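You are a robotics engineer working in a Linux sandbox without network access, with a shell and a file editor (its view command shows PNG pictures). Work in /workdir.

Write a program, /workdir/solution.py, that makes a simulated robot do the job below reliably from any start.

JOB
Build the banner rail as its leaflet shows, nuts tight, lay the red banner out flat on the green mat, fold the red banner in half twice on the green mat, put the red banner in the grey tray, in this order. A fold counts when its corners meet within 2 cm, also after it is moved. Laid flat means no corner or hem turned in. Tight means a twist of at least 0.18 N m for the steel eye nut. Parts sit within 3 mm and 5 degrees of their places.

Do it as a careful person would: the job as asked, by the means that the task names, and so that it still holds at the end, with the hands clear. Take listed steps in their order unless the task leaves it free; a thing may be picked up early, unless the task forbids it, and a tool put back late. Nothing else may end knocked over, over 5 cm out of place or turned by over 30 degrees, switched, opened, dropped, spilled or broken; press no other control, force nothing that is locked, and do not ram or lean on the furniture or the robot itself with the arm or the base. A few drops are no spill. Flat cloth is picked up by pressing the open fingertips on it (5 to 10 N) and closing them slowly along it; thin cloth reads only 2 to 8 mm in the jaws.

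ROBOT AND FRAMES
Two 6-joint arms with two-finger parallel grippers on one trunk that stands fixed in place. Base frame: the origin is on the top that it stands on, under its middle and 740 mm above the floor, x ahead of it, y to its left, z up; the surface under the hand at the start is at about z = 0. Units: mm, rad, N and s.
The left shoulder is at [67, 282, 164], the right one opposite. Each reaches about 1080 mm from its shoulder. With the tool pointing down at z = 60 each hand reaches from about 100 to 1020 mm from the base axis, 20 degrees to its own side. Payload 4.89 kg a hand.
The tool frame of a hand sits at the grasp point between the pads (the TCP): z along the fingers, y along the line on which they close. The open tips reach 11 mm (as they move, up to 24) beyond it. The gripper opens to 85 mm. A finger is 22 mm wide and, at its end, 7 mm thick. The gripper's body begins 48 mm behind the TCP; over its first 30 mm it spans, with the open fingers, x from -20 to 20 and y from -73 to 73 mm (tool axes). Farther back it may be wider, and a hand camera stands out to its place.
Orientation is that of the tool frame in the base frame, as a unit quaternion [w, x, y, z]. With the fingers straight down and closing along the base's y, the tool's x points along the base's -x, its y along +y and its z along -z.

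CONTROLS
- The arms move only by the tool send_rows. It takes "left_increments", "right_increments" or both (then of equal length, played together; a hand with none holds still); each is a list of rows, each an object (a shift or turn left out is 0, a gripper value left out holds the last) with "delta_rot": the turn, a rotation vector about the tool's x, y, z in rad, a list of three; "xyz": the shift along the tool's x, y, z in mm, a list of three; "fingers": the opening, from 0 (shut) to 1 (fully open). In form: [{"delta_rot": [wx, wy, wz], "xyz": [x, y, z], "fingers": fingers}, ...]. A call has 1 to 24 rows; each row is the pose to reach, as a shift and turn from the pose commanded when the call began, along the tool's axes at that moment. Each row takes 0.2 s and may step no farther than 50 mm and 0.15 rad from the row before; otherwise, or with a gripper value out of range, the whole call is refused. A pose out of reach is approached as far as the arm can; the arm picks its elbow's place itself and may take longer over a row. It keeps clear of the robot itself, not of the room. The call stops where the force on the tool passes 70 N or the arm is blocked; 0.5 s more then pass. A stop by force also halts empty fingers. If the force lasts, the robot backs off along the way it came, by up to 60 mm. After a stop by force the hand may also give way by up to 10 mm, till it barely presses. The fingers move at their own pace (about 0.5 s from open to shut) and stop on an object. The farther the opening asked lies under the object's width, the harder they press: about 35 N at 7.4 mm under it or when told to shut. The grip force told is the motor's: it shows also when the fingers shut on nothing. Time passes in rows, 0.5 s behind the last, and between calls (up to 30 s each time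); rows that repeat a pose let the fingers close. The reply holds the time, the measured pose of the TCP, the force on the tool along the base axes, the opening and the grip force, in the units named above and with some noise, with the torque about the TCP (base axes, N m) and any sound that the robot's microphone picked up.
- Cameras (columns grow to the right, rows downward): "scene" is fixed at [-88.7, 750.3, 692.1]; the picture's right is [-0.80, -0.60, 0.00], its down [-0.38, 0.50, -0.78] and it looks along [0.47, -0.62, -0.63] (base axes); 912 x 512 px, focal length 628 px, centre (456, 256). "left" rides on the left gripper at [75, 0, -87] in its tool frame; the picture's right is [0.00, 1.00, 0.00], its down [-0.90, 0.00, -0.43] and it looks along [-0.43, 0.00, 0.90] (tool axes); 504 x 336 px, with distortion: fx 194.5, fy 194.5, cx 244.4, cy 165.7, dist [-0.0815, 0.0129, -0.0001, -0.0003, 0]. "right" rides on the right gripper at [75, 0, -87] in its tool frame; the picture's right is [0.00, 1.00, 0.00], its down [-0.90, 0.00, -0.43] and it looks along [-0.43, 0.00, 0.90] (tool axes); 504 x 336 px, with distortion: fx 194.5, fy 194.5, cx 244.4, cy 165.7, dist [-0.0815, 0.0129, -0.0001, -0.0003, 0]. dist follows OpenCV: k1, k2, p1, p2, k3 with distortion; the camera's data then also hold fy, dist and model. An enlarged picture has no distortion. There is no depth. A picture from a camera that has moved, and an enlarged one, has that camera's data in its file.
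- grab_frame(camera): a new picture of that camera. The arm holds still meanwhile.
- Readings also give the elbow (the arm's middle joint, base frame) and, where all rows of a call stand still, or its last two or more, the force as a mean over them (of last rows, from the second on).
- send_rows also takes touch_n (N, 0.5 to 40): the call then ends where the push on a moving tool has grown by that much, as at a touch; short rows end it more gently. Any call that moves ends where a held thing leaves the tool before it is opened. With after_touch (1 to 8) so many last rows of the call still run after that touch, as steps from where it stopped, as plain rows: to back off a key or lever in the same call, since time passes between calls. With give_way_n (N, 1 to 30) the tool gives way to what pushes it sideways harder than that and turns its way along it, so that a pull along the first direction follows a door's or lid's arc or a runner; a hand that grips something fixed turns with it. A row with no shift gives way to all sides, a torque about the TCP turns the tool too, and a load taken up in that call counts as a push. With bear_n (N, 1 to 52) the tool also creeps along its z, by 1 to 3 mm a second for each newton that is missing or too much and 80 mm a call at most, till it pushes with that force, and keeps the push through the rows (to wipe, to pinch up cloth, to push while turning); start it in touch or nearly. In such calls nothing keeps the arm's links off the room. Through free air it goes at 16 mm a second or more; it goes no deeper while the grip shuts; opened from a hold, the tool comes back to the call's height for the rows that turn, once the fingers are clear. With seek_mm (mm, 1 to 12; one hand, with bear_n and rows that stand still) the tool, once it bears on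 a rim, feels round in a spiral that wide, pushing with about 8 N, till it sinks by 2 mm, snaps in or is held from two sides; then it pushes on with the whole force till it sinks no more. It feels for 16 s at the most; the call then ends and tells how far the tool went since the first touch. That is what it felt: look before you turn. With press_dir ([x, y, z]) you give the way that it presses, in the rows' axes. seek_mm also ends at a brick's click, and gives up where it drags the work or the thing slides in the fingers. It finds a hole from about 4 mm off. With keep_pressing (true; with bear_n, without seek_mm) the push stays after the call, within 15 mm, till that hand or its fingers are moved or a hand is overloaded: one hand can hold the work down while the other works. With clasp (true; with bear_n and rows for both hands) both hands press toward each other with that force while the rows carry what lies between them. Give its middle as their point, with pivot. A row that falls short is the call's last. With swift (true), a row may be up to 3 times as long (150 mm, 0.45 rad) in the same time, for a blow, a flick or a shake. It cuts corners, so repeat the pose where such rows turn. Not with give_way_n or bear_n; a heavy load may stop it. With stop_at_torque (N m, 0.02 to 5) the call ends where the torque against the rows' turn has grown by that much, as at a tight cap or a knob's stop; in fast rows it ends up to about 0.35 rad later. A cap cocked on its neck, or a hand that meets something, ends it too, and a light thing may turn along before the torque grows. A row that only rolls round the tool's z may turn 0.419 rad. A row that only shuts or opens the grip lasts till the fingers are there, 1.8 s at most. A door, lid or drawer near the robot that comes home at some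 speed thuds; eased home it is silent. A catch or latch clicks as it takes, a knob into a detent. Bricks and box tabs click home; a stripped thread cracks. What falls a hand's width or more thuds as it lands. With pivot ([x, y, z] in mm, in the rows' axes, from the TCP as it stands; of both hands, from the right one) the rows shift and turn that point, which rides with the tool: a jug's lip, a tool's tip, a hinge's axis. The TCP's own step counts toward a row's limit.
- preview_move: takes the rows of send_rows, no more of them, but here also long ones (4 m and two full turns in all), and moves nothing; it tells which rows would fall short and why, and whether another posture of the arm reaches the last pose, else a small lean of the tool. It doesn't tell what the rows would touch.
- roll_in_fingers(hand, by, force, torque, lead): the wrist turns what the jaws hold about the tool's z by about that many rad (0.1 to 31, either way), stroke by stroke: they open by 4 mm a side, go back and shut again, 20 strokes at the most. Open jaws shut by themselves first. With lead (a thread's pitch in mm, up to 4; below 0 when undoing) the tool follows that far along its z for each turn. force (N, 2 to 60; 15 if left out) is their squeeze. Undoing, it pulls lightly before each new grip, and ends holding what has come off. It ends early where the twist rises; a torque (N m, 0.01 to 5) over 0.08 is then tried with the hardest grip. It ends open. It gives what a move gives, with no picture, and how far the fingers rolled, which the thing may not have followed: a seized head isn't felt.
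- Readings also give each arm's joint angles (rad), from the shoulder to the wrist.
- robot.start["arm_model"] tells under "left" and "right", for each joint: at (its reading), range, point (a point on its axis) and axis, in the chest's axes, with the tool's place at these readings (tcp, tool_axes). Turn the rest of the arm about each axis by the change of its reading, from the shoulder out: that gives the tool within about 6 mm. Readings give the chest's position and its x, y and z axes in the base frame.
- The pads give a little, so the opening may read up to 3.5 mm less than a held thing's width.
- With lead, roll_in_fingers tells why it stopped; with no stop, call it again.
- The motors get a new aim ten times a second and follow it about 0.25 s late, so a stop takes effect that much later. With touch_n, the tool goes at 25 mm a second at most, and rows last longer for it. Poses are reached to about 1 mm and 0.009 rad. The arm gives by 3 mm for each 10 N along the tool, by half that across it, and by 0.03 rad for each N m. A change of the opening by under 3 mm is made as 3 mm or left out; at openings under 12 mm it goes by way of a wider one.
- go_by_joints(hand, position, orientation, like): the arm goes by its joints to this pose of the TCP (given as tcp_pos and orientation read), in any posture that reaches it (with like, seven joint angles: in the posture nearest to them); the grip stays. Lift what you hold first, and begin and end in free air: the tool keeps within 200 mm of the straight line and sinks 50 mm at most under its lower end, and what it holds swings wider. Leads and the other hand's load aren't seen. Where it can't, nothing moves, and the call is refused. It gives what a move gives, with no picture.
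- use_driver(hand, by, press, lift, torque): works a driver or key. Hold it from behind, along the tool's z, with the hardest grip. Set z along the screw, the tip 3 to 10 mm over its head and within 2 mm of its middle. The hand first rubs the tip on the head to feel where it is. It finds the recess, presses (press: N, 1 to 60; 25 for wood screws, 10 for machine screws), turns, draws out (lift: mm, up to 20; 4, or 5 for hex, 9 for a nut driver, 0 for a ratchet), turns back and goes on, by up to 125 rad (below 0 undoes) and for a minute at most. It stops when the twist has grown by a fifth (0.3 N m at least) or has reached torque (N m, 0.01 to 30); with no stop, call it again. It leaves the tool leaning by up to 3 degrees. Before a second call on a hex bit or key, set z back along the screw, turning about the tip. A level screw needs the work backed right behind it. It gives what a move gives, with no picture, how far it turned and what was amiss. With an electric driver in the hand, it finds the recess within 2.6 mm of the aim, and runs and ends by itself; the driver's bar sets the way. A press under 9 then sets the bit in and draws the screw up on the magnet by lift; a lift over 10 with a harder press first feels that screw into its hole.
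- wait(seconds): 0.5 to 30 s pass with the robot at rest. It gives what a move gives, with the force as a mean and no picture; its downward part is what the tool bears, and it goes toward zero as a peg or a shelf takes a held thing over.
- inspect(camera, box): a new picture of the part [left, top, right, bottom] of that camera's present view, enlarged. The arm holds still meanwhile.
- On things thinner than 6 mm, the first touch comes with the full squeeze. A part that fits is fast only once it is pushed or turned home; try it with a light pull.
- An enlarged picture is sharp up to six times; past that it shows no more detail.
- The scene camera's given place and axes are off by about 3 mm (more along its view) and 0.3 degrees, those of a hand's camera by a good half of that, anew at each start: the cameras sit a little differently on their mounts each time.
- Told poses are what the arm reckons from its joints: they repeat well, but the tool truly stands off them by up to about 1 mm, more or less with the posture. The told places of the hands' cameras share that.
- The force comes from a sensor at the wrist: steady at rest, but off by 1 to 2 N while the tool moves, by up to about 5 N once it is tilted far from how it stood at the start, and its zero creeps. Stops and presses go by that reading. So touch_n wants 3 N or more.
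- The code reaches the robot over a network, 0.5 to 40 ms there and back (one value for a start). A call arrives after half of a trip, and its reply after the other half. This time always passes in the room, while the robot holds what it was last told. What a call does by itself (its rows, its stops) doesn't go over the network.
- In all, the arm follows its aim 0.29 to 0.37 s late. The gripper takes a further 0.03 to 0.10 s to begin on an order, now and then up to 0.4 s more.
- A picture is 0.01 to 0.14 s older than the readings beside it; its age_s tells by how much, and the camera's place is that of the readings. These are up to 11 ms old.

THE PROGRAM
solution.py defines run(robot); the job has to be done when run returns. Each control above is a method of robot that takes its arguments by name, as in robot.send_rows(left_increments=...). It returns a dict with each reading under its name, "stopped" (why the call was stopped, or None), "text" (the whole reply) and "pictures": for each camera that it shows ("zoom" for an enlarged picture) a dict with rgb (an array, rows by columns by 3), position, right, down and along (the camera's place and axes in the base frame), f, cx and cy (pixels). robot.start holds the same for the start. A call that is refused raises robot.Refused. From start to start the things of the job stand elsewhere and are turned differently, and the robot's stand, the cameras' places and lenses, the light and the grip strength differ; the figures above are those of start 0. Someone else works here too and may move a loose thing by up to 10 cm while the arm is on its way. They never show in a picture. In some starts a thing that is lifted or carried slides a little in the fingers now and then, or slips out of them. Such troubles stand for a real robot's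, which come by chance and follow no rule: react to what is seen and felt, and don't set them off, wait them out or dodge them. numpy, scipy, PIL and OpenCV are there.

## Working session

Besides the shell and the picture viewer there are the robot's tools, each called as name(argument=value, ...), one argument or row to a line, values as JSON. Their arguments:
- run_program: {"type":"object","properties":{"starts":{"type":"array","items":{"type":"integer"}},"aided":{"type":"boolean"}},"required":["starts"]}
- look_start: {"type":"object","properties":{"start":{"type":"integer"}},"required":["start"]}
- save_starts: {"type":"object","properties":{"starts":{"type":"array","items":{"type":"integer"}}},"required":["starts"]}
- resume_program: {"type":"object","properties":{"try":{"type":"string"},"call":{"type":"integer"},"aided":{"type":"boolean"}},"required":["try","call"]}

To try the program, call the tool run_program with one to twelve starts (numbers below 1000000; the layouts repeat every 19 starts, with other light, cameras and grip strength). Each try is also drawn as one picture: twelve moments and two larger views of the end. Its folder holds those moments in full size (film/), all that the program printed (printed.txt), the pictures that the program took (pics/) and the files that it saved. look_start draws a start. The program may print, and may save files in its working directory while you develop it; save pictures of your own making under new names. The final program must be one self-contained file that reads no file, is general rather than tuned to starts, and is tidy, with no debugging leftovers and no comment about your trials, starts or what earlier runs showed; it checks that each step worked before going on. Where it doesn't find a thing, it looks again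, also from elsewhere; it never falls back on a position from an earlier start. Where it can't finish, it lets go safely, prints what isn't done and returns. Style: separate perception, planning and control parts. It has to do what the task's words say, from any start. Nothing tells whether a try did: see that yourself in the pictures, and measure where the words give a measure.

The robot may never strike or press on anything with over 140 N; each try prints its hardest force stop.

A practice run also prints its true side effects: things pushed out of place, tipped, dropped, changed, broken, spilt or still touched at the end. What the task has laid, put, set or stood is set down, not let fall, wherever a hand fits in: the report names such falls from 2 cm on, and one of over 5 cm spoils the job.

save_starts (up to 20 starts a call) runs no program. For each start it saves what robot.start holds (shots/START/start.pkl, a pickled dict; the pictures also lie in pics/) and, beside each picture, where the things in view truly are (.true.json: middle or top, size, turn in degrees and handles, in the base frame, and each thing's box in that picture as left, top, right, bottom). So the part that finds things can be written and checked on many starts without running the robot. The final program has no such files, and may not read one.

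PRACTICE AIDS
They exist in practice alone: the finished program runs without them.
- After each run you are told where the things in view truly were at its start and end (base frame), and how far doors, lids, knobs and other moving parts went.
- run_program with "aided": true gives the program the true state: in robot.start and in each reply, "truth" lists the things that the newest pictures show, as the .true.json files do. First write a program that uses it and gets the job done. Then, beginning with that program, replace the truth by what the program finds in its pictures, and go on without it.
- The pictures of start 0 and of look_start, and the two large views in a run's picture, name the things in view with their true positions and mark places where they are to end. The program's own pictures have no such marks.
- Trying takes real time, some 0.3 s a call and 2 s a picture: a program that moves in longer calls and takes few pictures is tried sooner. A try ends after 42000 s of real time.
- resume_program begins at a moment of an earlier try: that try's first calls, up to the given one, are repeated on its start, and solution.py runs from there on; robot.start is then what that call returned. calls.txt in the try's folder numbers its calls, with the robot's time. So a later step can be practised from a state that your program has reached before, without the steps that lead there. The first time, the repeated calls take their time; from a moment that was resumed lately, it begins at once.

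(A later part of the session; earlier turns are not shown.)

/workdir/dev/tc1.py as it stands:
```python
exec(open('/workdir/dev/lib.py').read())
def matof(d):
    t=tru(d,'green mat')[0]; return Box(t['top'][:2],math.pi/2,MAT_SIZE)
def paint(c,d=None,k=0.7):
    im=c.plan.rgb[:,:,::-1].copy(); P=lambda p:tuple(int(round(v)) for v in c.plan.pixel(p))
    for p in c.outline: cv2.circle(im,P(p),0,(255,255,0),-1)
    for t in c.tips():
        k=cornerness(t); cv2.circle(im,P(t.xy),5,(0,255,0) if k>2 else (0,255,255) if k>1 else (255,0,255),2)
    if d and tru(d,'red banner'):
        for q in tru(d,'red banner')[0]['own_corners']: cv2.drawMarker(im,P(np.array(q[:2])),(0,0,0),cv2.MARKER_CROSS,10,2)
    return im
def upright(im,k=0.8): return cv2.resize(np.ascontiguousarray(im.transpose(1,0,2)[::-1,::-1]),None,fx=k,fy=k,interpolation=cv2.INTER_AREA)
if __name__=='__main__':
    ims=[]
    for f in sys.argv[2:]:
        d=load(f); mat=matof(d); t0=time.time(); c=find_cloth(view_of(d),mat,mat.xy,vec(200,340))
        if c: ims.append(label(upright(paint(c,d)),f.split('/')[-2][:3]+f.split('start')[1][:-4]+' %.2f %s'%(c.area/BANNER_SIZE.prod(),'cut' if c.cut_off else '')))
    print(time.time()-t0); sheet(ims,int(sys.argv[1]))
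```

```bash
cd /workdir && python dev/sc.py 037; cat dev/fv.py; cat dev/f2.py; python dev/fv.py 037 FOLD2
```

```text
115 #5@4:0.24/o0.23 COR OPP NXT0 #40@64:1.00/o0.98 WIP #51@81:1.02/o0.99 STR #59@92:1.03/o1.00 STR #66@101:1.03/o1.00 STR #73@109:1.03/o1.00 FLAT #84@138:0.52/P5 FOLD2 #100@179:0.29/S50 COR NOOPP #112@201:0.29/P62 COR !!120 SystemError: dev time limit real 1472
116 #5@4:0.20/o0.21 COR OPP NONXT #35@51:0.63/o0.64 COR OPP NXT0 #72@114:0.98/o0.98 WIP #83@131:0.98/o0.98 STR #90@139:0.99/o0.99 FLAT #101@159:0.51/P7 FOLD2 #117@205:0.27/S31 COR !!124 SystemError: dev time limit real 1689
117 #5@4:0.25/o0.25 COR OPP NXT0 #39@61:0.97/o0.96 WIP #50@78:0.97/o0.97 STR #57@87:1.01/o1.00 SCR #71@105:1.00/o1.00 STR #78@114:1.00/o1.00 STR #85@122:1.00/o1.00 STR #92@130:1.00/o1.00 HEM+1 #105@152:0.81/o0.80 {114:fingers did not get banner} #117@167:0.81/o0.80 COR OPP NONXT #144@211:0.60/o0.59 !!149 SystemError: dev time limit real 1331
126 #5@3:0.23/o0.23 COR OPP NXT0 #41@63:0.99/o0.98 WIP #52@80:1.00/o0.98 FLAT #63@101:0.52/P4 FOLD2 {78:left hand did not get where it w} {81:left hand did not get where it w} #85@153:0.26/S18 STOW END/S19 DONE real 1276
127 #5@3:0.23/o0.24 COR OPP NXT0 #40@61:0.94/o0.92 HEM-1 #52@81:0.92/o0.91 COR OPP NXT0 #90@145:0.98/o0.98 WIP #101@162:0.99/o0.98 STR #108@171:1.01/o1.00 STR #115@179:1.02/o1.00 STR #122@188:1.02/o1.00 STR #129@197:1.02/o1.00 HEM+1 !!140 SystemError: dev time limit real 1521
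128 #5@3:0.31/o0.31 COR OPP NXT0 #40@62:0.96/o0.94 HEM+1 #53@84:0.96/o0.96 WIP #67@104:0.97/o0.97 STR #74@114:1.01/o1.00 STR #82@125:1.01/o1.00 STR #89@134:1.01/o1.00 FLAT #100@155:0.52/P7 FOLD2 #116@189:0.28/S27 COR OPP !!132 SystemError: dev time limit real 1561
129 #5@4:0.24/o0.24 COR OPP NXT0 #41@66:0.96/o0.95 HEM+1 #53@87:0.96/o0.94 WIP #64@105:1.00/o0.97 STR #71@113:1.02/o1.00 FLAT #82@133:0.53/P8 FOLD2 #98@170:0.28/S23 STOW END/S59 DONE real 1380
131 #5@4:0.24/o0.25 COR OPP NXT0 #42@65:1.01/o0.99 WIP #53@81:1.01/o0.99 FLAT #64@101:0.52/P16 FOLD2 #80@148:0.30/P40 COR OPP NXT0 #116@207:1.01/o0.98 !!122 SystemError: dev time limit real 1649
134 #5@4:0.23/o0.23 COR OPP NXT0 #43@69:0.99/o0.97 WIP #57@87:1.00/o0.99 STR #64@96:1.01/o1.00 HEM+1 #76@117:0.82/o0.81 COR OPP NXT0 #113@179:0.43/o0.43 COR OPP !!134 SystemError: dev time limit real 1617
145 #5@3:0.22/o0.23 COR OPP NXT0 #42@64:0.98/o0.97 WIP #53@80:0.99/o0.97 STR #60@89:1.01/o1.00 FLAT #71@111:0.52/P13 FOLD2 {86:left hand did not get where it w} {89:left hand did not get where it w} #93@164:0.25/S37 STOW END/S56 #111@189:0.25/S56 {120:fingers did not get banner} #126@208:0.26/S74 COR !!132 SystemError: dev time limit real 1583
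146 #5@4:0.23/o0.24 COR OPP NXT0 #40@63:1.01/o1.00 WIP #51@80:1.03/o1.00 STR #58@88:1.02/o1.00 FLAT #69@109:0.53/P22 FOLD2 #85@146:0.28/S42 COR OPP NXT0 !!127 SystemError: dev time limit real 1554
150 #5@3:0.24/o0.25 {14:fingers did not get banner} #17@19:0.25/o0.25 COR OPP NONXT #48@70:0.44/o0.44 COR OPP NONXT #76@116:0.61/o0.58 COR OPP NXT0 #112@176:0.94/o0.93 HEM+1 #124@198:0.96/o0.94 WIP !!135 SystemError: dev time limit real 1566
"""fv.py RUN TAG [starts]: per-call corners in a phase (FLAT/FOLD2/STOW)"""
import sys,glob,re
for R in sorted(glob.glob('/workdir/runs/%s_start*'%sys.argv[1]),key=lambda r:int(r.split('start')[1])):
    if sys.argv[3:] and R.split('start')[1] not in sys.argv[3:]: continue
    L=open(R+'/log.txt').read().splitlines(); on=False; last=''; prev=None
    for l in L:
        if l.startswith('   = '+sys.argv[2]): on=True; print('==',R.split('start')[1]); print('   start       ',cs); prev=cs
        m=re.match(r'(\d+) ([\d.]+) (\w+)',l)
        if m: last='%s %-5s %s'%(m[1],m[3][:5],'/'.join(re.findall(r' w([\d.]+)',l)))+(' STOP' if 'STOP' in l else '')
        if l.startswith('   C '):
            cs=' '.join(re.findall(r'\([-\d,]+\)',l))
            if on and cs!=prev and (' v ' in l or 'survey' in l or 'tray' in l): print('  ',last,cs,l.split('top')[1]); prev=cs
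            if 'survey' in l or 'tray' in l: on=False

def print(*a, file=None):
    if file is None: log('   PRINT', *a)
    else: file.write(' '.join(map(str, a)) + '\n')
def banner():
    for t in TRUTH.get('now', []):
        if t['name']=='red banner': return t
def corners(): return np.array(banner()['own_corners'],float)
def spread():
    t=banner()
    if not t: return -1
    c=corners(); return max(norm(a-b) for a in c for b in c)
def pairs():
    t=banner()
    if not t: return -1
    c=corners(); d=lambda i,j:norm(c[i]-c[j])
    return min(max(d(0,1),d(2,3)),max(d(0,3),d(1,2)))
def logc(tag):
    t=banner()
    if t: log('   C',tag,*[f1(c).replace('.0','') for c in t['own_corners']],'open',t['lies_open'],'top',t['top_z'])
def after(owner,name,fn):
    f0=getattr(owner,name)
    def _w(*a,**k):
        r=f0(*a,**k); fn(a,r); return r
    setattr(owner,name,_w)
def before(owner,name,fn):
    f0=getattr(owner,name)
    def _w(*a,**k):
        fn(a); return f0(*a,**k)
    setattr(owner,name,_w)
def showp(p): return '[%s %s in%.0f yaw%.2f]'%(p.hand[0],f1(p.spot),math.degrees(heading(p.inward)),p.yaw)
def _survey(a,r):
    logc('survey'); t=banner(); tag=''
    if t: tag='/S%.0f'%spread() if spread()<80 else '/P%.0f'%pairs() if pairs()<70 else '/o%.2f'%t['lies_open'] if isinstance(t['lies_open'],float) else ''
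    log('   = STEP survey area %.2f%s'%(r.area/BANNER_SIZE.prod(),tag))
after(Fingers,'survey',_survey)
after(Sheet,'__init__',lambda a,r:log('   = sheet sides',f1(a[0].sides),'gaps',f1(a[0].gaps),'dents',f1(a[0].dents),'skew %.0f'%a[0].skew,*map(f1,a[0].corners)))
before(Fingers,'pinch',lambda a:log('   = pinch',*map(showp,a[1])))
after(Fingers,'pinch',lambda a,r:logc('pinched %s'%r))
before(Fingers,'unpinch',lambda a:logc('laid'))
before(Fingers,'draw_off',lambda a:logc('laid'))
before(Fingers,'slide',lambda a:log('   = slide',*['%s%s+%s'%(s.hand[0],f1(s.spot),f1(s.shift)) for s in a[1]]))
after(Spreader,'smooth',lambda a,r:r and log('   = '+a[0].tried[-1][:3].upper()))
after(Spreader,'tauten',lambda a,r:logc('taut %.0f'%r))
after(Spreader,'take_first_corner',lambda a,r:log('   = COR'))
after(Spreader,'take_opposite_corner',lambda a,r:log('   = OPP' if r else '   = NOOPP'))
after(Spreader,'take_next_corner',lambda a,r:log('   = NXT%.0f'%math.degrees(a[1].slant) if r else '   = NONXT'))
after(Spreader,'by_hem',lambda a,r:r and log('   = HEM%+d'%a[0].held_side))
after(Spreader,'look_from_left',lambda a,r:(logc('look'),r and log('   = tips',*['%s k%.1f d%.0f'%(f1(t.xy),cornerness(t),norm(at_height(t.xy,4)-a[0].fingers.tips('right'))) for t in r.tips()])))
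before(Folder,'first_fold',lambda a:log('   = FLAT'))
before(Folder,'second_fold',lambda a:log('   = FOLD2'))
before(Stower,'stow',lambda a:log('   = STOW'))
after(Stower,'survey',lambda a,r:(logc('tray'),log('   = END/S%.0f'%spread())))
VERB=[0]
_c1=Arms.call
def _call2(self,control,**k):
    r=_c1(self,control,**k)
    if VERB[0] and control=='send_rows': logc('v')
    return r
_call2.__name__='_call'
Arms.call=_call2
for o,n in ((Folder,'first_fold'),(Folder,'second_fold'),(Stower,'stow')):
    before(o,n,lambda a:VERB.__setitem__(0,1))
before(Fingers,'look_over',lambda a:VERB.__setitem__(0,0)); after(Stower,'find_tray',lambda a,r:VERB.__setitem__(0,1))
def variants(robot): pass
def go(robot):
    arms=Arms(robot); eyes=Eyes(arms); scene=Scene(); variants(robot)
    arms.travel({'left':(vec(400,400,330),tool(0)),'right':OVERVIEW},330)
    view=eyes.whole('right'); scene.mat=mat=find_mat([view]); scene.leaflet=arms.leaflet=find_leaflet(view,mat)
    scene.tray=find_tray(view,beside(mat),vec(260,200)); log('mat',show(mat),'tray',show(scene.tray))
    scene.rail=Box(on_mat(mat,0,335),0,RAIL_SIZE)
    BannerJob(arms,eyes,scene).do(); log('DONE')
LIMIT[0]=215
run=guarded(go)
== 115
   start        (532,-140,4) (256,-137,4) (255,-141,6) (533,-140,6)
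   89 press 6.5 (532,-121,4) (258,-117,4) (256,-120,6) (531,-121,6)  38.0
   90 take_ 6.5/85.2 (531,-120,4) (258,-117,4) (257,-119,6) (531,-120,6)  52.0
   91 press 28.5 (503,-133,4) (287,-131,4) (286,-134,6) (501,-134,6)  52.0
   92 take_ 34.4 (506,-132,4) (284,-130,4) (282,-133,6) (505,-133,6)  52.0
   93 take_ 2.8 (506,-133,4) (284,-132,4) (283,-135,6) (504,-134,5)  52.0
   95 rise  6.5/2.8 (499,-132,4) (291,-131,4) (290,-134,6) (496,-133,5)  73.0
   96 carry 3.7/2.8 (326,97,4) (294,130,17) (289,135,23) (296,115,19)  168.0
   97 carry 3.7/2.8 (330,93,4) (302,61,5) (297,55,6) (306,55,4)  34.0
   98 draw_ 38.4/38.1 (330,94,4) (302,62,6) (298,55,6) (306,55,4)  24.0
== 116
   start        (257,-141,7) (532,-138,5) (531,-139,4) (254,-136,4)
   106 press 3.6 (257,-113,6) (528,-118,6) (531,-120,4) (255,-112,4)  35.0
   107 take_ 3.6/85.2 (257,-116,6) (528,-116,6) (531,-119,4) (254,-115,4)  46.0
   108 press 28.5 (288,-135,6) (501,-131,6) (503,-135,4) (286,-134,4)  48.0
   109 take_ 34.5 (283,-133,6) (506,-129,6) (508,-132,4) (281,-132,4)  47.0
   110 take_ 3.6 (292,-137,6) (500,-130,6) (508,-132,4) (293,-136,4)  48.0
   112 rise  3.6/3.3 (297,-137,6) (496,-128,6) (507,-129,4) (298,-135,4)  66.0
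   113 carry 3.6/3.3 (299,142,27) (304,124,29) (303,134,8) (293,139,19)  159.0
   114 carry 3.6/3.3 (304,47,15) (309,29,4) (303,53,4) (292,51,5)  46.0
   115 draw_ 37.5/38.1 (304,51,10) (310,30,4) (304,56,4) (294,57,5)  31.0
== 126
   start        (531,-191,4) (255,-186,4) (255,-189,6) (530,-190,6)
   68 press 7.6 (530,-168,4) (255,-158,4) (255,-158,6) (527,-168,6)  30.0
   69 take_ 7.2/85.2 (530,-167,4) (255,-158,4) (255,-158,6) (527,-166,6)  38.0
   70 press 30.4 (504,-181,4) (282,-175,4) (281,-175,6) (500,-180,6)  41.0
   71 take_ 34.4 (505,-180,4) (279,-174,4) (278,-175,6) (501,-179,6)  47.0
   72 take_ 4.3 (499,-182,4) (291,-180,4) (290,-182,6) (493,-182,6)  51.0
   74 rise  7.2/4.3 (494,-181,4) (296,-181,4) (295,-182,6) (489,-181,6)  71.0
   75 carry 5.2/4.0 (299,74,16) (292,79,29) (286,89,36) (293,68,34)  167.0
   76 carry 5.5/5.2 (306,9,4) (300,0,4) (300,-4,9) (304,-9,4)  33.0
   77 draw_ 38.4/37.9 (311,11,4) (305,3,4) (304,-1,9) (308,-7,4)  28.0
== 128
   start        (484,-188,4) (207,-185,4) (206,-188,6) (481,-187,10)
   105 press 3.4 (484,-169,4) (207,-167,4) (207,-167,6) (478,-166,9)  31.0
   106 take_ 3.0/85.1 (483,-167,4) (207,-168,4) (207,-168,6) (478,-164,9)  42.0
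   107 press 29.6 (455,-181,4) (238,-184,4) (238,-184,6) (449,-177,9)  43.0
   108 take_ 33.4 (456,-180,4) (235,-183,4) (234,-183,6) (450,-177,10)  44.0
   109 take_ 4.2 (453,-182,4) (246,-191,4) (247,-191,6) (447,-179,9)  44.0
   111 rise  3.0/4.2 (447,-181,4) (251,-190,4) (252,-190,6) (442,-178,9)  65.0
   112 carry 3.4/4.2 (245,84,19) (232,88,19) (231,93,30) (249,67,37)  161.0
   113 carry 3.4/4.6 (254,11,5) (238,6,4) (239,-1,6) (257,-12,4)  35.0
   114 draw_ 38.4/38.0 (254,11,5) (238,7,4) (239,0,5) (257,-12,4)  25.0
== 129
   start        (534,-141,4) (259,-133,4) (257,-140,8) (534,-141,6)
   87 press 6.5 (533,-121,4) (260,-114,4) (259,-117,9) (532,-121,6)  37.0
   88 take_ 6.5/85.3 (532,-119,4) (260,-114,4) (259,-117,9) (531,-118,6)  50.0
   89 press 29.2 (505,-133,4) (288,-128,4) (288,-132,9) (501,-132,6)  50.0
   90 take_ 34.0 (507,-132,4) (286,-127,4) (286,-131,9) (505,-132,6)  50.0
   91 take_ 3.2 (509,-131,4) (290,-130,4) (284,-130,10) (502,-133,6)  50.0
   93 rise  6.5/3.2 (504,-129,4) (293,-128,4) (289,-129,9) (497,-131,5)  71.0
   94 carry 4.3/2.7 (303,119,4) (302,139,7) (289,142,24) (293,125,21)  165.0
   95 carry 4.3/2.7 (310,76,4) (311,74,6) (302,56,12) (303,54,4)  31.0
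   96 draw_ 38.3/38.1 (310,76,4) (311,74,6) (302,57,13) (303,54,5)  25.0
== 131
   start        (535,-141,4) (257,-139,4) (251,-140,6) (526,-137,16)
   69 press 3.6 (536,-122,4) (260,-119,4) (254,-119,6) (525,-120,16)  37.0
   70 take_ 3.2/85.3 (536,-120,4) (261,-117,4) (255,-117,6) (525,-118,16)  51.0
   71 press 29.5 (509,-134,4) (292,-132,4) (285,-133,6) (497,-130,16)  52.0
   72 take_ 34.6 (512,-133,4) (287,-130,4) (280,-130,6) (501,-130,16)  52.0
   73 take_ 2.9 (514,-132,4) (291,-134,4) (290,-137,6) (510,-125,16)  52.0
   75 rise  3.2/2.9 (510,-130,4) (295,-133,4) (294,-136,6) (506,-124,16)  72.0
   76 carry 3.2/2.9 (396,45,4) (373,74,4) (297,127,22) (307,106,21)  166.0
   77 carry 3.2/2.9 (392,35,4) (377,72,4) (302,52,5) (328,38,4)  43.0
   78 draw_ 38.5/37.4 (392,35,4) (377,72,4) (302,53,5) (328,38,4)  33.0
== 145
   start        (528,-191,4) (250,-184,4) (255,-191,7) (526,-188,16)
   76 press 6.8 (529,-175,4) (253,-167,4) (255,-171,7) (526,-171,16)  25.0
   77 take_ 6.8/85.1 (528,-172,4) (253,-165,4) (257,-169,6) (525,-168,16)  37.0
   78 press 29.6 (500,-185,4) (286,-185,4) (289,-188,5) (497,-181,16)  38.0
   79 take_ 34.6 (502,-184,4) (281,-182,4) (284,-185,6) (500,-181,16)  38.0
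   80 take_ 3.4 (499,-186,4) (286,-186,4) (289,-189,6) (495,-184,16)  39.0
   82 rise  6.8/3.4 (493,-186,4) (292,-185,4) (294,-188,5) (489,-184,16)  60.0
   83 carry 6.5/3.0 (297,70,18) (298,73,17) (288,74,33) (298,58,30)  156.0
   84 carry 6.5/3.4 (304,8,4) (305,11,5) (295,-6,8) (321,-22,4)  29.0
   85 draw_ 38.4/38.4 (305,9,4) (306,13,5) (295,-6,8) (321,-21,4)  31.0
== 146
   start        (483,-186,4) (207,-189,4) (203,-191,6) (474,-181,23)
   74 press 3.2 (478,-169,4) (205,-163,4) (201,-159,5) (468,-165,24)  25.0
   75 take_ 3.2/85.2 (478,-168,4) (205,-163,4) (201,-160,5) (467,-164,24)  37.0
   76 press 29.2 (449,-181,4) (235,-178,4) (230,-175,5) (440,-176,23)  38.0
   77 take_ 34.1 (452,-180,4) (232,-177,4) (227,-175,5) (441,-176,23)  43.0
   78 take_ 3.2 (447,-183,4) (231,-177,4) (226,-175,5) (422,-181,23)  51.0
   80 rise  3.2/3.2 (440,-183,4) (236,-177,4) (232,-175,5) (417,-184,20)  72.0
   81 carry 3.2/3.2 (247,75,24) (247,91,19) (250,92,28) (248,58,58)  167.0
   82 carry 3.2/3.6 (257,5,4) (254,14,6) (258,13,7) (249,-28,4)  35.0
   83 draw_ 38.4/38.4 (257,6,4) (254,14,5) (258,14,7) (249,-27,4)  35.0
```

```bash
cd /workdir && python dev/fv.py 037 STOW; python dev/fv.py 037 FLAT; ls runs/037_start129 runs/037_start129/* | head -60; cat dev/pv.py; cat dev/hooks.py
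```

```text
== 126
   start        (311,11,4) (305,3,4) (304,-1,9) (308,-7,4)
   92 press 7.9 (312,17,4) (306,9,4) (305,7,10) (310,-3,5)  41.0
   93 rise  4.0 (311,18,4) (307,6,6) (308,3,8) (309,-2,4)  64.0
   94 carry 4.0 (270,-353,4) (266,-370,6) (268,-375,9) (270,-372,4)  95.0
   96 carry 4.3 (278,-533,7) (280,-551,9) (284,-550,11) (277,-539,6)  47.0
   97 draw_ 38.4 (277,-532,6) (280,-551,8) (282,-550,10) (277,-538,6)  40.0
== 129
   start        (310,76,4) (311,74,6) (302,57,13) (303,54,5)
   105 press 6.8 (299,78,4) (300,76,6) (298,56,13) (296,54,5)  32.0
   106 rise  3.5 (298,81,4) (299,79,6) (300,48,8) (295,58,5)  56.0
   107 carry 3.5 (306,-298,4) (307,-300,6) (305,-336,14) (306,-320,4)  84.0
   109 carry 3.5 (333,-491,6) (335,-492,8) (339,-551,12) (332,-493,5)  37.0
   110 draw_ 38.3 (333,-491,6) (335,-491,8) (336,-550,12) (332,-493,5)  34.0
== 145
   start        (305,9,4) (306,13,5) (295,-6,8) (321,-21,4)
   100 press 10.6 (307,28,4) (308,32,5) (297,13,7) (323,-3,4)  32.0
   101 rise  6.8 (307,28,4) (308,30,6) (302,8,9) (323,-3,4)  53.0
   102 carry 6.8 (271,-340,4) (273,-346,7) (269,-369,10) (289,-369,4)  82.0
   104 carry 6.8 (313,-492,7) (302,-523,8) (299,-546,19) (306,-505,5)  45.0
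   105 draw_ 38.0 (313,-492,7) (302,-522,8) (297,-545,15) (305,-505,5)  39.0
== 115
   start        (476,183,4) (206,152,4) (244,-278,4) (521,-253,4)
   78 press 2.5/1.9 (483,162,4) (211,133,4) (246,-261,4) (522,-231,4)  28.0
   79 rise  2.5/1.9 (481,161,4) (210,131,4) (246,-258,4) (521,-228,4)  48.0
   80 carry 2.5/1.9 (482,-221,21) (214,-219,22) (203,-250,29) (480,-233,25)  240.0
   81 carry 2.5/1.9 (532,-140,4) (256,-137,4) (255,-141,6) (533,-140,6)  26.0
== 116
   start        (251,-271,5) (526,-264,4) (521,168,4) (248,165,4)
   95 press 2.4/2.4 (249,-249,4) (524,-245,4) (524,147,4) (249,144,4)  26.0
   96 rise  2.4/2.4 (250,-249,4) (524,-244,4) (523,146,4) (249,141,4)  47.0
   97 carry 2.4/2.4 (206,-220,26) (480,-209,29) (482,-190,23) (212,-219,23)  241.0
   98 carry 2.4/2.4 (257,-141,7) (532,-137,5) (531,-139,4) (254,-136,4)  26.0
   99 draw_ 38.1/38.1 (257,-141,7) (532,-138,5) (531,-139,4) (254,-136,4)  15.0
== 126
   start        (518,123,4) (249,110,9) (255,-318,4) (526,-312,4)
   57 press 2.4/2.4 (524,103,4) (250,93,9) (256,-299,4) (531,-290,4)  22.0
   58 rise  2.4/2.4 (524,103,4) (250,93,9) (258,-297,4) (531,-289,4)  47.0
   59 carry 2.4/2.4 (481,-266,21) (209,-273,27) (202,-299,31) (475,-274,24)  241.0
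   60 carry 2.4/2.4 (532,-191,4) (255,-186,4) (255,-189,6) (530,-190,6)  26.0
   61 draw_ 38.4/38.4 (531,-191,4) (255,-186,4) (255,-189,6) (530,-190,6)  9.0
== 128
   start        (419,119,6) (148,69,4) (225,-359,4) (494,-310,7)
   94 press 2.3/2.3 (424,99,6) (152,48,4) (220,-339,4) (489,-289,7)  23.0
   95 rise  2.3/2.3 (422,98,6) (152,47,4) (219,-339,4) (489,-287,7)  49.0
   96 carry 2.3/2.3 (435,-268,22) (160,-265,24) (153,-300,32) (426,-280,26)  241.0
   97 carry 2.3/2.3 (484,-188,4) (206,-185,4) (206,-188,6) (481,-187,10)  26.0
   98 draw_ 38.4/38.4 (484,-188,4) (207,-185,4) (206,-188,6) (481,-187,10)  10.0
== 129
   start        (544,154,4) (269,161,5) (246,-268,8) (521,-282,4)
   76 press 2.7/2.4 (545,132,4) (270,141,4) (245,-247,7) (521,-260,4)  23.0
   77 rise  2.4/2.4 (543,130,4) (270,141,5) (246,-247,7) (521,-259,4)  47.0
   78 carry 2.4/2.4 (488,-227,22) (215,-218,26) (210,-239,25) (484,-230,25)  241.0
   79 carry 2.4/2.4 (534,-141,4) (258,-133,4) (257,-140,8) (534,-141,6)  27.0
   80 draw_ 38.3/38.3 (534,-141,4) (259,-133,4) (257,-140,8) (534,-141,6)  17.0
== 131
   start        (524,172,4) (259,162,4) (254,-271,4) (527,-260,14)
   58 press 2.5/2.5 (533,150,4) (257,143,4) (254,-251,4) (529,-239,14)  25.0
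   59 rise  2.2/2.5 (529,149,4) (255,139,4) (254,-250,4) (529,-239,14)  49.0
   60 carry 2.2/2.5 (488,-237,24) (218,-243,25) (203,-264,32) (474,-248,32)  241.0
   61 carry 2.2/2.5 (535,-141,4) (257,-139,4) (251,-140,6) (527,-136,16)  26.0
   62 draw_ 38.2/38.5 (535,-141,4) (257,-139,4) (251,-140,6) (526,-137,16)  16.0
== 145
   start        (521,122,4) (247,120,4) (251,-314,4) (521,-306,13)
   65 press 2.3/2.3 (525,102,4) (248,100,4) (249,-291,4) (521,-286,13)  25.0
   66 rise  2.3/2.3 (522,101,4) (247,97,4) (250,-291,4) (521,-285,13)  49.0
   67 carry 2.3/2.3 (482,-262,23) (208,-274,24) (203,-281,29) (473,-290,29)  241.0
   68 carry 2.3/2.3 (528,-191,4) (250,-184,4) (255,-191,7) (526,-188,16)  27.0
== 146
   start        (476,102,4) (201,97,4) (205,-336,4) (476,-324,21)
   63 press 2.3/2.3 (481,81,4) (205,79,4) (206,-315,4) (477,-302,21)  22.0
   64 rise  2.3/2.3 (480,81,4) (205,79,4) (207,-313,4) (477,-299,21)  48.0
   65 carry 2.3/2.3 (428,-241,26) (159,-281,24) (148,-282,29) (421,-284,31)  241.0
   66 carry 2.3/2.3 (483,-186,4) (207,-189,4) (203,-191,6) (474,-181,24)  25.0
   67 draw_ 38.0/38.4 (483,-186,4) (207,-189,4) (203,-191,6) (474,-181,23)  23.0
runs/037_start129/001___init__.pkl
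runs/037_start129/002___init__.pkl
runs/037_start129/003_go.pkl
runs/037_start129/004_survey.pkl
runs/037_start129/005_expect_unmoved.pkl
runs/037_start129/006_look_from_left.pkl
runs/037_start129/007_expect_unmoved.pkl
runs/037_start129/008_look_from_left.pkl
runs/037_start129/009_expect_unmoved.pkl
runs/037_start129/010_survey.pkl
runs/037_start129/011_expect_unmoved.pkl
runs/037_start129/012_survey.pkl
runs/037_start129/013_expect_unmoved.pkl
runs/037_start129/014_survey.pkl
runs/037_start129/015_expect_unmoved.pkl
runs/037_start129/016_survey.pkl
runs/037_start129/017_expect_unmoved.pkl
runs/037_start129/018_survey.pkl
runs/037_start129/019_expect_unmoved.pkl
runs/037_start129/020_survey.pkl
runs/037_start129/021_find_tray.pkl
runs/037_start129/022_expect_unmoved.pkl
runs/037_start129/023_stow.pkl
runs/037_start129/024_survey.pkl
runs/037_start129/calls.txt
runs/037_start129/film.png
runs/037_start129/log.txt
runs/037_start129/printed.txt
runs/037_start129/solution.py

runs/037_start129:
001___init__.pkl
002___init__.pkl
003_go.pkl
004_survey.pkl
005_expect_unmoved.pkl
006_look_from_left.pkl
007_expect_unmoved.pkl
008_look_from_left.pkl
009_expect_unmoved.pkl
010_survey.pkl
011_expect_unmoved.pkl
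012_survey.pkl
013_expect_unmoved.pkl
014_survey.pkl
015_expect_unmoved.pkl
016_survey.pkl
017_expect_unmoved.pkl
018_survey.pkl
019_expect_unmoved.pkl
020_survey.pkl
021_find_tray.pkl
022_expect_unmoved.pkl
023_stow.pkl
024_survey.pkl
calls.txt
film
film.png
log.txt
pics
"""pv.py RUN COLS PITCH start:pic ... : plan views round the cloth with true corners"""
exec(open('/workdir/dev/tc1.py').read().split("if __name__")[0])
ims=[]
for a in sys.argv[4:]:
    s,n=a.split(':'); R='/workdir/runs/%s_start%s'%(sys.argv[1],s); d=load(glob.glob(R+'/%03d_*.pkl'%int(n))[0])
    b=tru(d,'red banner'); T=np.array(b[0]['own_corners']) if b else np.zeros((0,3)); c=np.array(b[0]['centre'][:2]) if b else np.array(d['state']['right_tcp_pos'][:2])
    H=float(os.environ.get('H',165)); p=Plan(view_of(d),c,H,float(os.environ.get('Z',6)),float(sys.argv[3])); im=p.rgb[:,:,::-1].copy(); P=lambda q:tuple(int(round(v)) for v in p.pixel(q))
    if os.environ.get('E'):
        g=np.log(p.rgb.astype(np.float32).sum(2)+10); m=np.median(g[hue(p.rgb)>0.3]); im=np.repeat(np.clip(128+(g-m)*float(os.environ['E']),0,255).astype(np.uint8)[...,None],3,2)
    for k,t in enumerate(T): cv2.drawMarker(im,P(t[:2]),[(0,0,0),(255,0,0),(0,255,255),(255,255,255)][k],cv2.MARKER_CROSS,7,1)
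    ims.append(label(upright(im,1),a))
sheet(ims,int(sys.argv[2]))

import pickle, time, sys, traceback
REAL_RUN = run
T0 = time.time(); PICN = [0]; TRUTH = {}
def log(*a):
    with open('log.txt', 'a') as f: print(*a, file=f)
def _who(skip=()):
    f = sys._getframe(2); names = []
    while f and len(names) < 2:
        n = f.f_code.co_name
        if n not in ('call', 'roll', 'play', 'follow', 'move', 'shift', 'travel', 'enlarge', 'spot', 'area', 'whole', 'reach', '<lambda>', '<listcomp>', '<genexpr>', '<dictcomp>', '_call', '_call2', '_w') : names.append(n)
        f = f.f_back
    return '<'.join(names)
def f1(v): return '(' + ','.join('%.1f' % x for x in v) + ')'
LIMIT = [520]
_call0 = Arms.call; CALLN = [0]
def _call(self, control, **k):
    CALLN[0] += 1
    if self.state['time_s'] > LIMIT[0]: raise SystemError('dev time limit')
    try: r = _call0(self, control, **k)
    except Exception as e:
        log(CALLN[0], 'REFUSED', _who(), control, str(e)[:200]); raise
    tr = r.get('truth') or []
    tr = tr['things'] if isinstance(tr, dict) else tr
    TRUTH['now'] = tr
    if control in ('grab_frame', 'inspect'):
        pic = dict(r['pictures']['zoom' if control == 'inspect' else k['camera']]); PICN[0] += 1
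        pic['png'] = cv2.imencode('.png', np.asarray(pic.pop('rgb')))[1]
        name = '%03d_%s' % (PICN[0], _who().split('<')[0])
        pickle.dump({'pic': pic, 'truth': tr, 'hand': k['camera'], 'mount': TRUTH.get('mount', {}).get(k['camera']), 'state': {a: b for a, b in self.state.items() if a not in ('pictures', 'truth', 'text', 'arm_model')}}, open(name + '.pkl', 'wb'))
        log(CALLN[0], '  pic', name)
    elif control == 'preview_move':
        if not r['text'].startswith('every'): log(CALLN[0], '  no', _who(), r['text'][:110].replace('\n', ' '))
    else:
        hs = [h for h in HANDS if h + '_increments' in k or k.get('hand') == h] or HANDS
        opt = ' '.join('%s=%.2g' % (a, b) for a, b in k.items() if isinstance(b, (int, float)) and a != 'swift')
        for key in r:
            if 'sound' in key and r[key]: log('   SOUND', r[key])
        s = (r['stopped'] or ''); s = s.split('): ')[-1][:45] if s else ''
        log(CALLN[0], r['time_s'], _who(), opt, *['%s%s F%s T%.2f j%.2f w%.1f' % (h[0], f1(r[h + '_tcp_pos']), f1(r.get(h + '_mean force', r[h + '_ft_force'])), r[h + '_ft_torque'][2], r[h + '_joint angles'][-1], r[h + '_width']) for h in hs], ('STOP ' + s) if s else '')
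    return r
Arms.call = _call
_eyes0 = Eyes.__init__
def _eyes(self, arms):
    _eyes0(self, arms); TRUTH['mount'] = self.mount
Eyes.__init__ = _eyes
def show(x):
    if isinstance(x, Sighting): return '[%s %s %.0f s%.2f]' % (x.kind, f1(x.xy), math.degrees(x.angle), x.score)
    if isinstance(x, Box): return '[box %s %.1f %s]' % (f1(x.xy), math.degrees(x.angle), f1(x.size))
    if isinstance(x, Grasp): return '[grasp %s %s o%.0f yaw%.2f lean%.2f>%.2f]' % (x.part.kind, x.hand, x.hold.offset, x.yaw, x.lean, x.towards)
    if isinstance(x, np.ndarray): return f1(x.ravel()[:12])
    if isinstance(x, (list, tuple)): return '(' + ' '.join(show(y) for y in x) + ')'
    if isinstance(x, float): return '%.2f' % x
    return str(x)[:150]
def trace(owner, *names):
    for name in names:
        def make(fn, name):
            def _w(*a, **k):
                r = fn(*a, **k); log('   =', name, show(r)); return r
            return _w
        if owner is None: globals()[name] = make(globals()[name], name)
        else: setattr(owner, name, make(getattr(owner, name), name))
def truths(*keys):
    log('   truth', *['%s%s/%s/%s' % (t['name'].split()[-1], f1(t.get('centre', t.get('top'))), t.get('yaw'), t.get('tilt')) for t in TRUTH.get('now', []) if any(k in t['name'] for k in keys)])
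def guarded(go):
    def run(robot):
        try: go(robot)
        except Exception: log(traceback.format_exc())
        log('real', time.time() - T0)
    return run

def print(*a, file=None):
    if file is None: log('   PRINT', *a)
    else: file.write(' '.join(map(str, a)) + '\n')
```

```bash
cd /workdir
cat src/40_grasps.py; grep -n "leaflet" src/24_find.py src/22_shapes.py src/20_vision.py; cat dev/mock.py; cat dev/mk.sh dev/build.sh
```

```text
# ======================================================================================
# Planning: routes, and grasps for the rigid parts
# ======================================================================================

HAND_CORNERS = np.array([(x, s * y, z) for s in (-1, 1) for x, y, z in (
    (20, 73, -48), (-20, 73, -48), (100, 25, -70), (45, 45, -110), (-45, 45, -110))], float)

# A way to hold a part: where along it and how high, the hand's turn to it, the width there, the
# opening with which the fingers come down, and how far their tips stay above the floor.
Hold = namedtuple("Hold", "offset height turn width opening tips")
HOLDS = {"strip": [Hold(0, 7, 0, 28, 42, 2)],
         "flat spacer": [Hold(0, 7, 0, 18, 30, 2)],
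         "tipped spacer": [Hold(0, 7, 0, 18, 30, 2)],
         "lying nut": [Hold(-16.5, 12, 0, 22, 31, 2), Hold(10, 6, 0, 28.6, 37, 1.2), Hold(1, 4, math.pi / 2, 40, 48, 0.6)],
         "standing nut": [Hold(0, EYE_HEIGHT, 0, 6, 24, 17)]}


def fingertip_corners(opening):
    return np.array([(x, s * (opening / 2 + y), finger_reach(opening))
                     for s in (-1, 1) for x in (-11, 0, 11) for y in (0, 7)], float)


def leaflet_clearance(leaflet, position, axes, opening=50.0):
    """How far the hand stays from the leaflet's slope."""
    if leaflet is None:
        return 100.0
    points = position + np.vstack([HAND_CORNERS, fingertip_corners(opening)]) @ axes.T
    along, side = leaflet.local(points).T
    slope = LEAFLET_SLOPE * np.minimum(LEAFLET_DEPTH / 2 - side, LEAFLET_DEPTH)
    over = (points[:, 2] - slope) / math.hypot(1, LEAFLET_SLOPE)
    return float(np.maximum(over, np.abs(along) - leaflet.size[0] / 2).min())


def plan_route(hand, start, goal, clearance, leaflet):
    """Poses from start to goal: up and away from the other arm's base, round the own one, and down."""
    ends = []
    for p, r in (start, goal):
        away = p[:2] - ARM_BASE[other(hand)]
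        gate = ARM_BASE[other(hand)] + unit(away) * max(norm(away), 230.0)
        ends.append((at_height(gate if p[2] < clearance else p, max(p[2], clearance)), r))
    swing = [ends[0]] + swing_path(hand, *ends)
    lifted = [(p + UP * 1.7 * max(0.0, 25 - leaflet_clearance(leaflet, p, r)), r) for p, r in swing]
    return [start] + lifted + [goal]


def leaned(axes, towards, angle):
    return turn(at_height(across(direction(towards)), 0) * angle) @ axes


def reach_margin(hand, position, axes):
    """How far a pose lies within the ring round the arm's base in which the wrist can be."""
    radius = norm((position - WRIST_TO_TCP * axes[:, 2])[:2] - ARM_BASE[hand])
    return min(radius - 268.0, 903.0 - radius)


class Grasp:
    """A way to take a part: yaw is the hand's heading before it leans by lean toward the heading towards."""

    def __init__(self, part, hold, hand, yaw, towards=0.0, lean=0.0):
        self.part, self.hold, self.hand, self.yaw, self.towards, self.lean = part, hold, hand, yaw, towards, lean
        self.axes = leaned(tool(yaw), towards, lean)
        corners = np.vstack([fingertip_corners(hold.opening), fingertip_corners(hold.width)]) @ self.axes.T
        aim = at_height(part.xy + hold.offset * direction(part.angle), part.floor + hold.height)
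        back = (part.floor + hold.tips - corners[:, 2].min() - aim[2]) / self.axes[2, 2]
        self.position = aim + self.axes[:, 2] * back
        self.hover = self.position - 55 * self.axes[:, 2]

    def renewed(self, part):
        """The same grasp for a new sighting of the part."""
        turned = 0.0 if part.kind == "flat spacer" else wrap(part.angle - self.part.angle, math.pi)
        return Grasp(part, self.hold, self.hand, self.yaw + turned, self.towards + turned, self.lean)

    def is_plain(self):
        return self.hand == "right" and self.lean == 0 and self.hold is HOLDS[self.part.kind][0]

    def resembles(self, grasp):
        return (self.hand == grasp.hand and norm(self.position - grasp.position) < 8
                and abs(math.sin(self.yaw - grasp.yaw)) < 0.3)


def grasp_cost(grasp, scene):
    tips = grasp.position + fingertip_corners(grasp.hold.opening) @ grasp.axes.T
    room = scene.room_at(tips, grasp.part)
    body = grasp.position + HAND_CORNERS @ grasp.axes.T
    crowded = max(0.0, 130.0 - np.linalg.norm(body[:, :2] - ARM_BASE[other(grasp.hand)], axis=1).min())
    posts = [(post - grasp.position) @ grasp.axes for post in scene.posts]
    return (4 * grasp.lean + 2.6 * (grasp.hand == "left") + (not grasp.is_plain())
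            + 1.5 * HOLDS[grasp.part.kind].index(grasp.hold)
            + 0.1 * abs(wrist_roll(grasp.hand, grasp.position, grasp.axes))
            + 0.3 * max(0.0, 6.0 - room) + 6 * (room < 0) + 0.01 * crowded
            + 6 * sum(abs(x) < 40 and abs(y) < 85 and z < -42 for x, y, z in posts)
            + 2 * sum(grasp.resembles(missed) for missed in scene.missed))


def leans_for(part, hand, yaw):
    """The leans (towards, angle) worth trying for a grasp."""
    if part.kind == "tipped spacer":
        return [(yaw, 0.45), (yaw + math.pi, 0.45)]
    ways = [yaw, yaw + math.pi]
    if part.kind == "lying nut":
        ways += [heading(part.xy - ARM_BASE["left"]), heading(ARM_BASE[hand] - part.xy)]
    return [(0.0, 0.0)] + [(towards, lean) for towards in ways for lean in (0.2, 0.35, 0.5)
                           if lean < 0.4 or abs(math.sin(towards - yaw)) < 0.7]


def grasp_options(part, scene):
    """Grasps of a part that look reachable, the best first."""
    if part.kind == "flat spacer":
        yaws = heading(part.xy - ARM_BASE["left"]) + np.arange(12) * math.pi / 6
    else:
        yaws = part.angle + vec(0, math.pi)
    grasps = [Grasp(part, hold, hand, yaw, *lean) for hold in HOLDS[part.kind] for hand in HANDS
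              for yaw in yaws + hold.turn for lean in leans_for(part, hand, yaw)]
    return sorted((grasp for grasp in grasps
                   if reach_margin(grasp.hand, grasp.position, grasp.axes) > 0
                   and abs(wrist_roll(grasp.hand, grasp.position, grasp.axes)) < 2.9
                   and leaflet_clearance(scene.leaflet, grasp.position, grasp.axes, grasp.hold.opening) > 6),
                  key=lambda grasp: grasp_cost(grasp, scene))
src/24_find.py:38:def find_leaflet(view, mat):
src/24_find.py:39:    """The ground under the leaflet's stand, which rises from the box's near side; None if unseen."""
"""Kinematic stand-in: catches typos, reach and hand-distance problems. usage: mock.py MX MY"""
import sys,os,pickle,numpy as np,cv2,math
from scipy.spatial.transform import Rotation as Ro
os.makedirs('/tmp/mock',exist_ok=True); os.chdir('/tmp/mock'); os.system('rm -f /tmp/mock/*')
G={}; exec(compile(open('/workdir/solution.py').read(),'sol','exec'),G)
M=np.array([float(sys.argv[1]),float(sys.argv[2])])
def rect(x0,x1,y0,y1): return [(x1,y1),(x0,y1),(x0,y0),(x1,y0)]
def eared(x0,x1,y0,y1,k,e):
    r=rect(x0,x1,y0,y1); c,p,n=map(np.array,(r[k],r[k-1],r[(k+1)%4])); u=lambda v:v/np.linalg.norm(v)
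    return r[:k]+[tuple(c+u(p-c)*e),tuple(c+u(n-c)*e)]+r[k+1:]
EAR=int(os.environ.get('EAR',0))
STATES=[[(130,0),(130,70),(-40,130),(-60,60),(-150,0),(-30,-30),(-10,40)],[(0,215),(-60,155),(-30,-230),(30,-230),(60,155)],
 [(125,255),(-104,111),(-35,0),(-104,-110),(125,-253)],eared(-120,155,-175,259,EAR,int(os.environ.get("ES",25))),rect(-110,140,-175,259),rect(-130,145,-175,259),rect(-135,140,-45,173),rect(-59,159,50,187),
 [tuple(np.array(p)+(424,-590)-M) for p in rect(-109,110,-60,77)]]
class Rob:
    Refused=ValueError
    def __init__(s):
        s.start=pickle.load(open('/workdir/shots/0/start.pkl','rb')); s.t=0; s.k=int(sys.argv[3]) if len(sys.argv)>3 else 0; s.lift=False
        s.P={h:np.array(s.start[h+'_tcp_pos']) for h in('left','right')}; s.R={h:np.diag([-1.,1,-1]) for h in s.P}; s.W={h:85. for h in s.P}; s.n=0
    def reply(s,**k):
        r={'time_s':round(s.t,1),'stopped':None,'text':'every row','truth':[{'name':'grey tray','top':[424.0,-590.0,4.0],'yaw':-95.0}]}
        if os.environ.get('TRU'):
            q=np.array(STATES[s.k][:4],float)+M
            if s.k==6: q=q[[3,2,2,3]]
            if s.k==7: q=q[[3,3,3,3]]-np.array([[0,0],[3,0],[8,0],[20,0]])
            if s.k==8: q=q[[0,0,0,0]]-np.array([[0,0],[0,3],[0,8],[0,20]])
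            r['truth'].append({'name':'red banner','own_corners':np.c_[q,np.full(4,4.)].tolist(),'lies_open':0.5,'top_z':5})
        for h in s.P:
            x,y,z,w=Ro.from_matrix(s.R[h]).as_quat()
            r.update({h+'_tcp_pos':list(s.P[h]),h+'_orientation':[w,x,y,z],h+'_ft_force':[0,0,0],h+'_ft_torque':[0,0,0],h+'_width':s.W[h],h+'_joint angles':[0]*7})
        r.update(k); return r
    def send_rows(s,left_increments=None,right_increments=None,**o):
        s.n+=1; rows={h:r for h,r in(('left',left_increments),('right',right_increments)) if r}; P0=dict(s.P); R0=dict(s.R); warn={}
        for i in range(len(next(iter(rows.values())))):
            for h in rows:
                r=rows[h][i]; p=P0[h]+R0[h]@np.array(r['xyz']); R=R0[h]@Ro.from_rotvec(r['delta_rot']).as_matrix(); m=3 if o.get('swift') else 1
                a=Ro.from_matrix(s.R[h].T@R).as_rotvec()
                if np.linalg.norm(p-s.P[h])>50*m+.01 or (np.linalg.norm(a)>.15*m+1e-6 and np.abs(a[:2]).max()>1e-4): raise ValueError('step too long')
                s.P[h],s.R[h]=p,R
                if 'fingers' in r:
                    w=max(r['fingers']*85,3.4 if 'bear_n' in o or s.W[h]==3.4 or (s.k==6 and p[2]<60) else 0)
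                    if s.W[h]==3.4 and w>3.4 and (h=='right' or s.k==1): s.k=min(s.k+1,len(STATES)-1)
                    if s.k==0 and s.W['right']==3.4 and p[2]>400: s.k=1
                    s.W[h]=w
                g=G['reach_margin'](h,p,R)
                if g<0: warn[h+' reach']=min(warn.get(h+' reach',0),round(g))
                g=G['wrist_roll'](h,p,R)
                if abs(g)>3: warn[h+' roll']=round(g,2)
            pts={h:s.P[h]+np.vstack([G['HAND_CORNERS'],[[0,0,24],[0,0,-180],[0,0,-242]]])@s.R[h].T for h in s.P}
            d=np.linalg.norm(pts['left'][:,None]-pts['right'][None],axis=2).min()
            if d<110: warn['near']=min(warn.get('near',(999,)),(round(d),i,[int(v) for v in np.r_[s.P['left'],s.P['right']]]))
            s.t+=.2
        if 'bear_n' in o:
            for h in rows: s.P[h]=s.P[h]+s.R[h][:,2]*(3+24*-s.R[h][2,2]-s.P[h][2])/s.R[h][2,2]
        if o.get('bear_n')==8 and np.abs(list(rows.values())[0][-1]['xyz']).max()>1: s.slides=getattr(s,'slides',0)+len(rows); s.k+=s.slides%2==0
        if warn: G['log']('   WARN',warn)
        s.t+=.5; return s.reply()
    def preview_move(s,**k): return {'text':'every row'}
    def wait(s,seconds): s.t+=seconds; return s.reply()
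    def pic(s,cam,box=None):
        if cam=='scene': cam='right'
        R=s.R[cam]; ax=R@np.array([[0,1,0],[-.903,0,-.43],[-.43,0,.903]]).T; eye=s.P[cam]+R@np.array([75,0,-87.]); f,cx,cy=194.5,244.4,165.7
        if box:
            z=min(504/(box[2]-box[0]),336/(box[3]-box[1])); f*=z; cx=(cx-(box[0]+box[2])/2)*z+252; cy=(cy-(box[1]+box[3])/2)*z+168
        tex=np.full((1600,1200,3),(150,118,96),np.uint8); T=lambda q:np.round(np.array(q)+(200,900)).astype(np.int32)
        cv2.fillPoly(tex,[T(M+rect(-170,170,-280,280))],(50,125,95))
        c,sn=math.cos(-.09),math.sin(-.09); rot=np.array([[c,sn],[-sn,c]])
        cv2.fillPoly(tex,[T(np.array(rect(-161,161,-111,111))@rot+(424,-590))],(170,172,178))
        cv2.fillPoly(tex,[T(M+STATES[s.k])],(150,90,110))
        u,v=np.meshgrid(np.arange(504)+.5,np.arange(336)+.5); d=np.stack([(u-cx)/f,(v-cy)/f,u*0+1],-1)@ax.T
        q=(eye+d*((4-eye[2])/np.minimum(d[...,2:],-1e-3))).astype(np.float32)
        rgb=cv2.remap(tex,q[...,0]+200,q[...,1]+900,1,borderMode=cv2.BORDER_REPLICATE)
        q=((eye+d*((36-eye[2])/np.minimum(d[...,2:],-1e-3)))[...,:2]-(424,-590))@rot.T
        rgb[(np.abs(q)<(161,111)).all(-1)&(np.abs(rgb.astype(int)-(150,90,110)).sum(-1)>20)]=(170,172,178)
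        return dict(rgb=rgb,position=eye,right=ax[:,0],down=ax[:,1],along=ax[:,2],f=f,cx=cx,cy=cy)
    def grab_frame(s,camera): return s.reply(pictures={camera:s.pic(camera)})
    def inspect(s,camera,box): return s.reply(pictures={'zoom':s.pic(camera,box)})
G['LIMIT'][0]=900
G['run'](Rob())
#!/bin/sh
cd /workdir; for m in "372 -100" "372 -150" "322 -150" "372 -50"; do echo "== $m"; python dev/mock.py $m $1; grep -E "= [A-Z]{3}|WARN|Error|PRINT|DONE|Failed|Mishap|File" /tmp/mock/log.txt | head -40 | cut -c1-150 | sed 's/STEP survey area//; s/   = //' | tr '\n' '|'; echo; done
#!/bin/sh
cd /workdir; extra=""; for n in "$@"; do extra="$extra dev/$n.py"; done
cat src/*.py dev/hooks.py $extra > solution.py && python -c "import ast;ast.parse(open('solution.py').read())"
```

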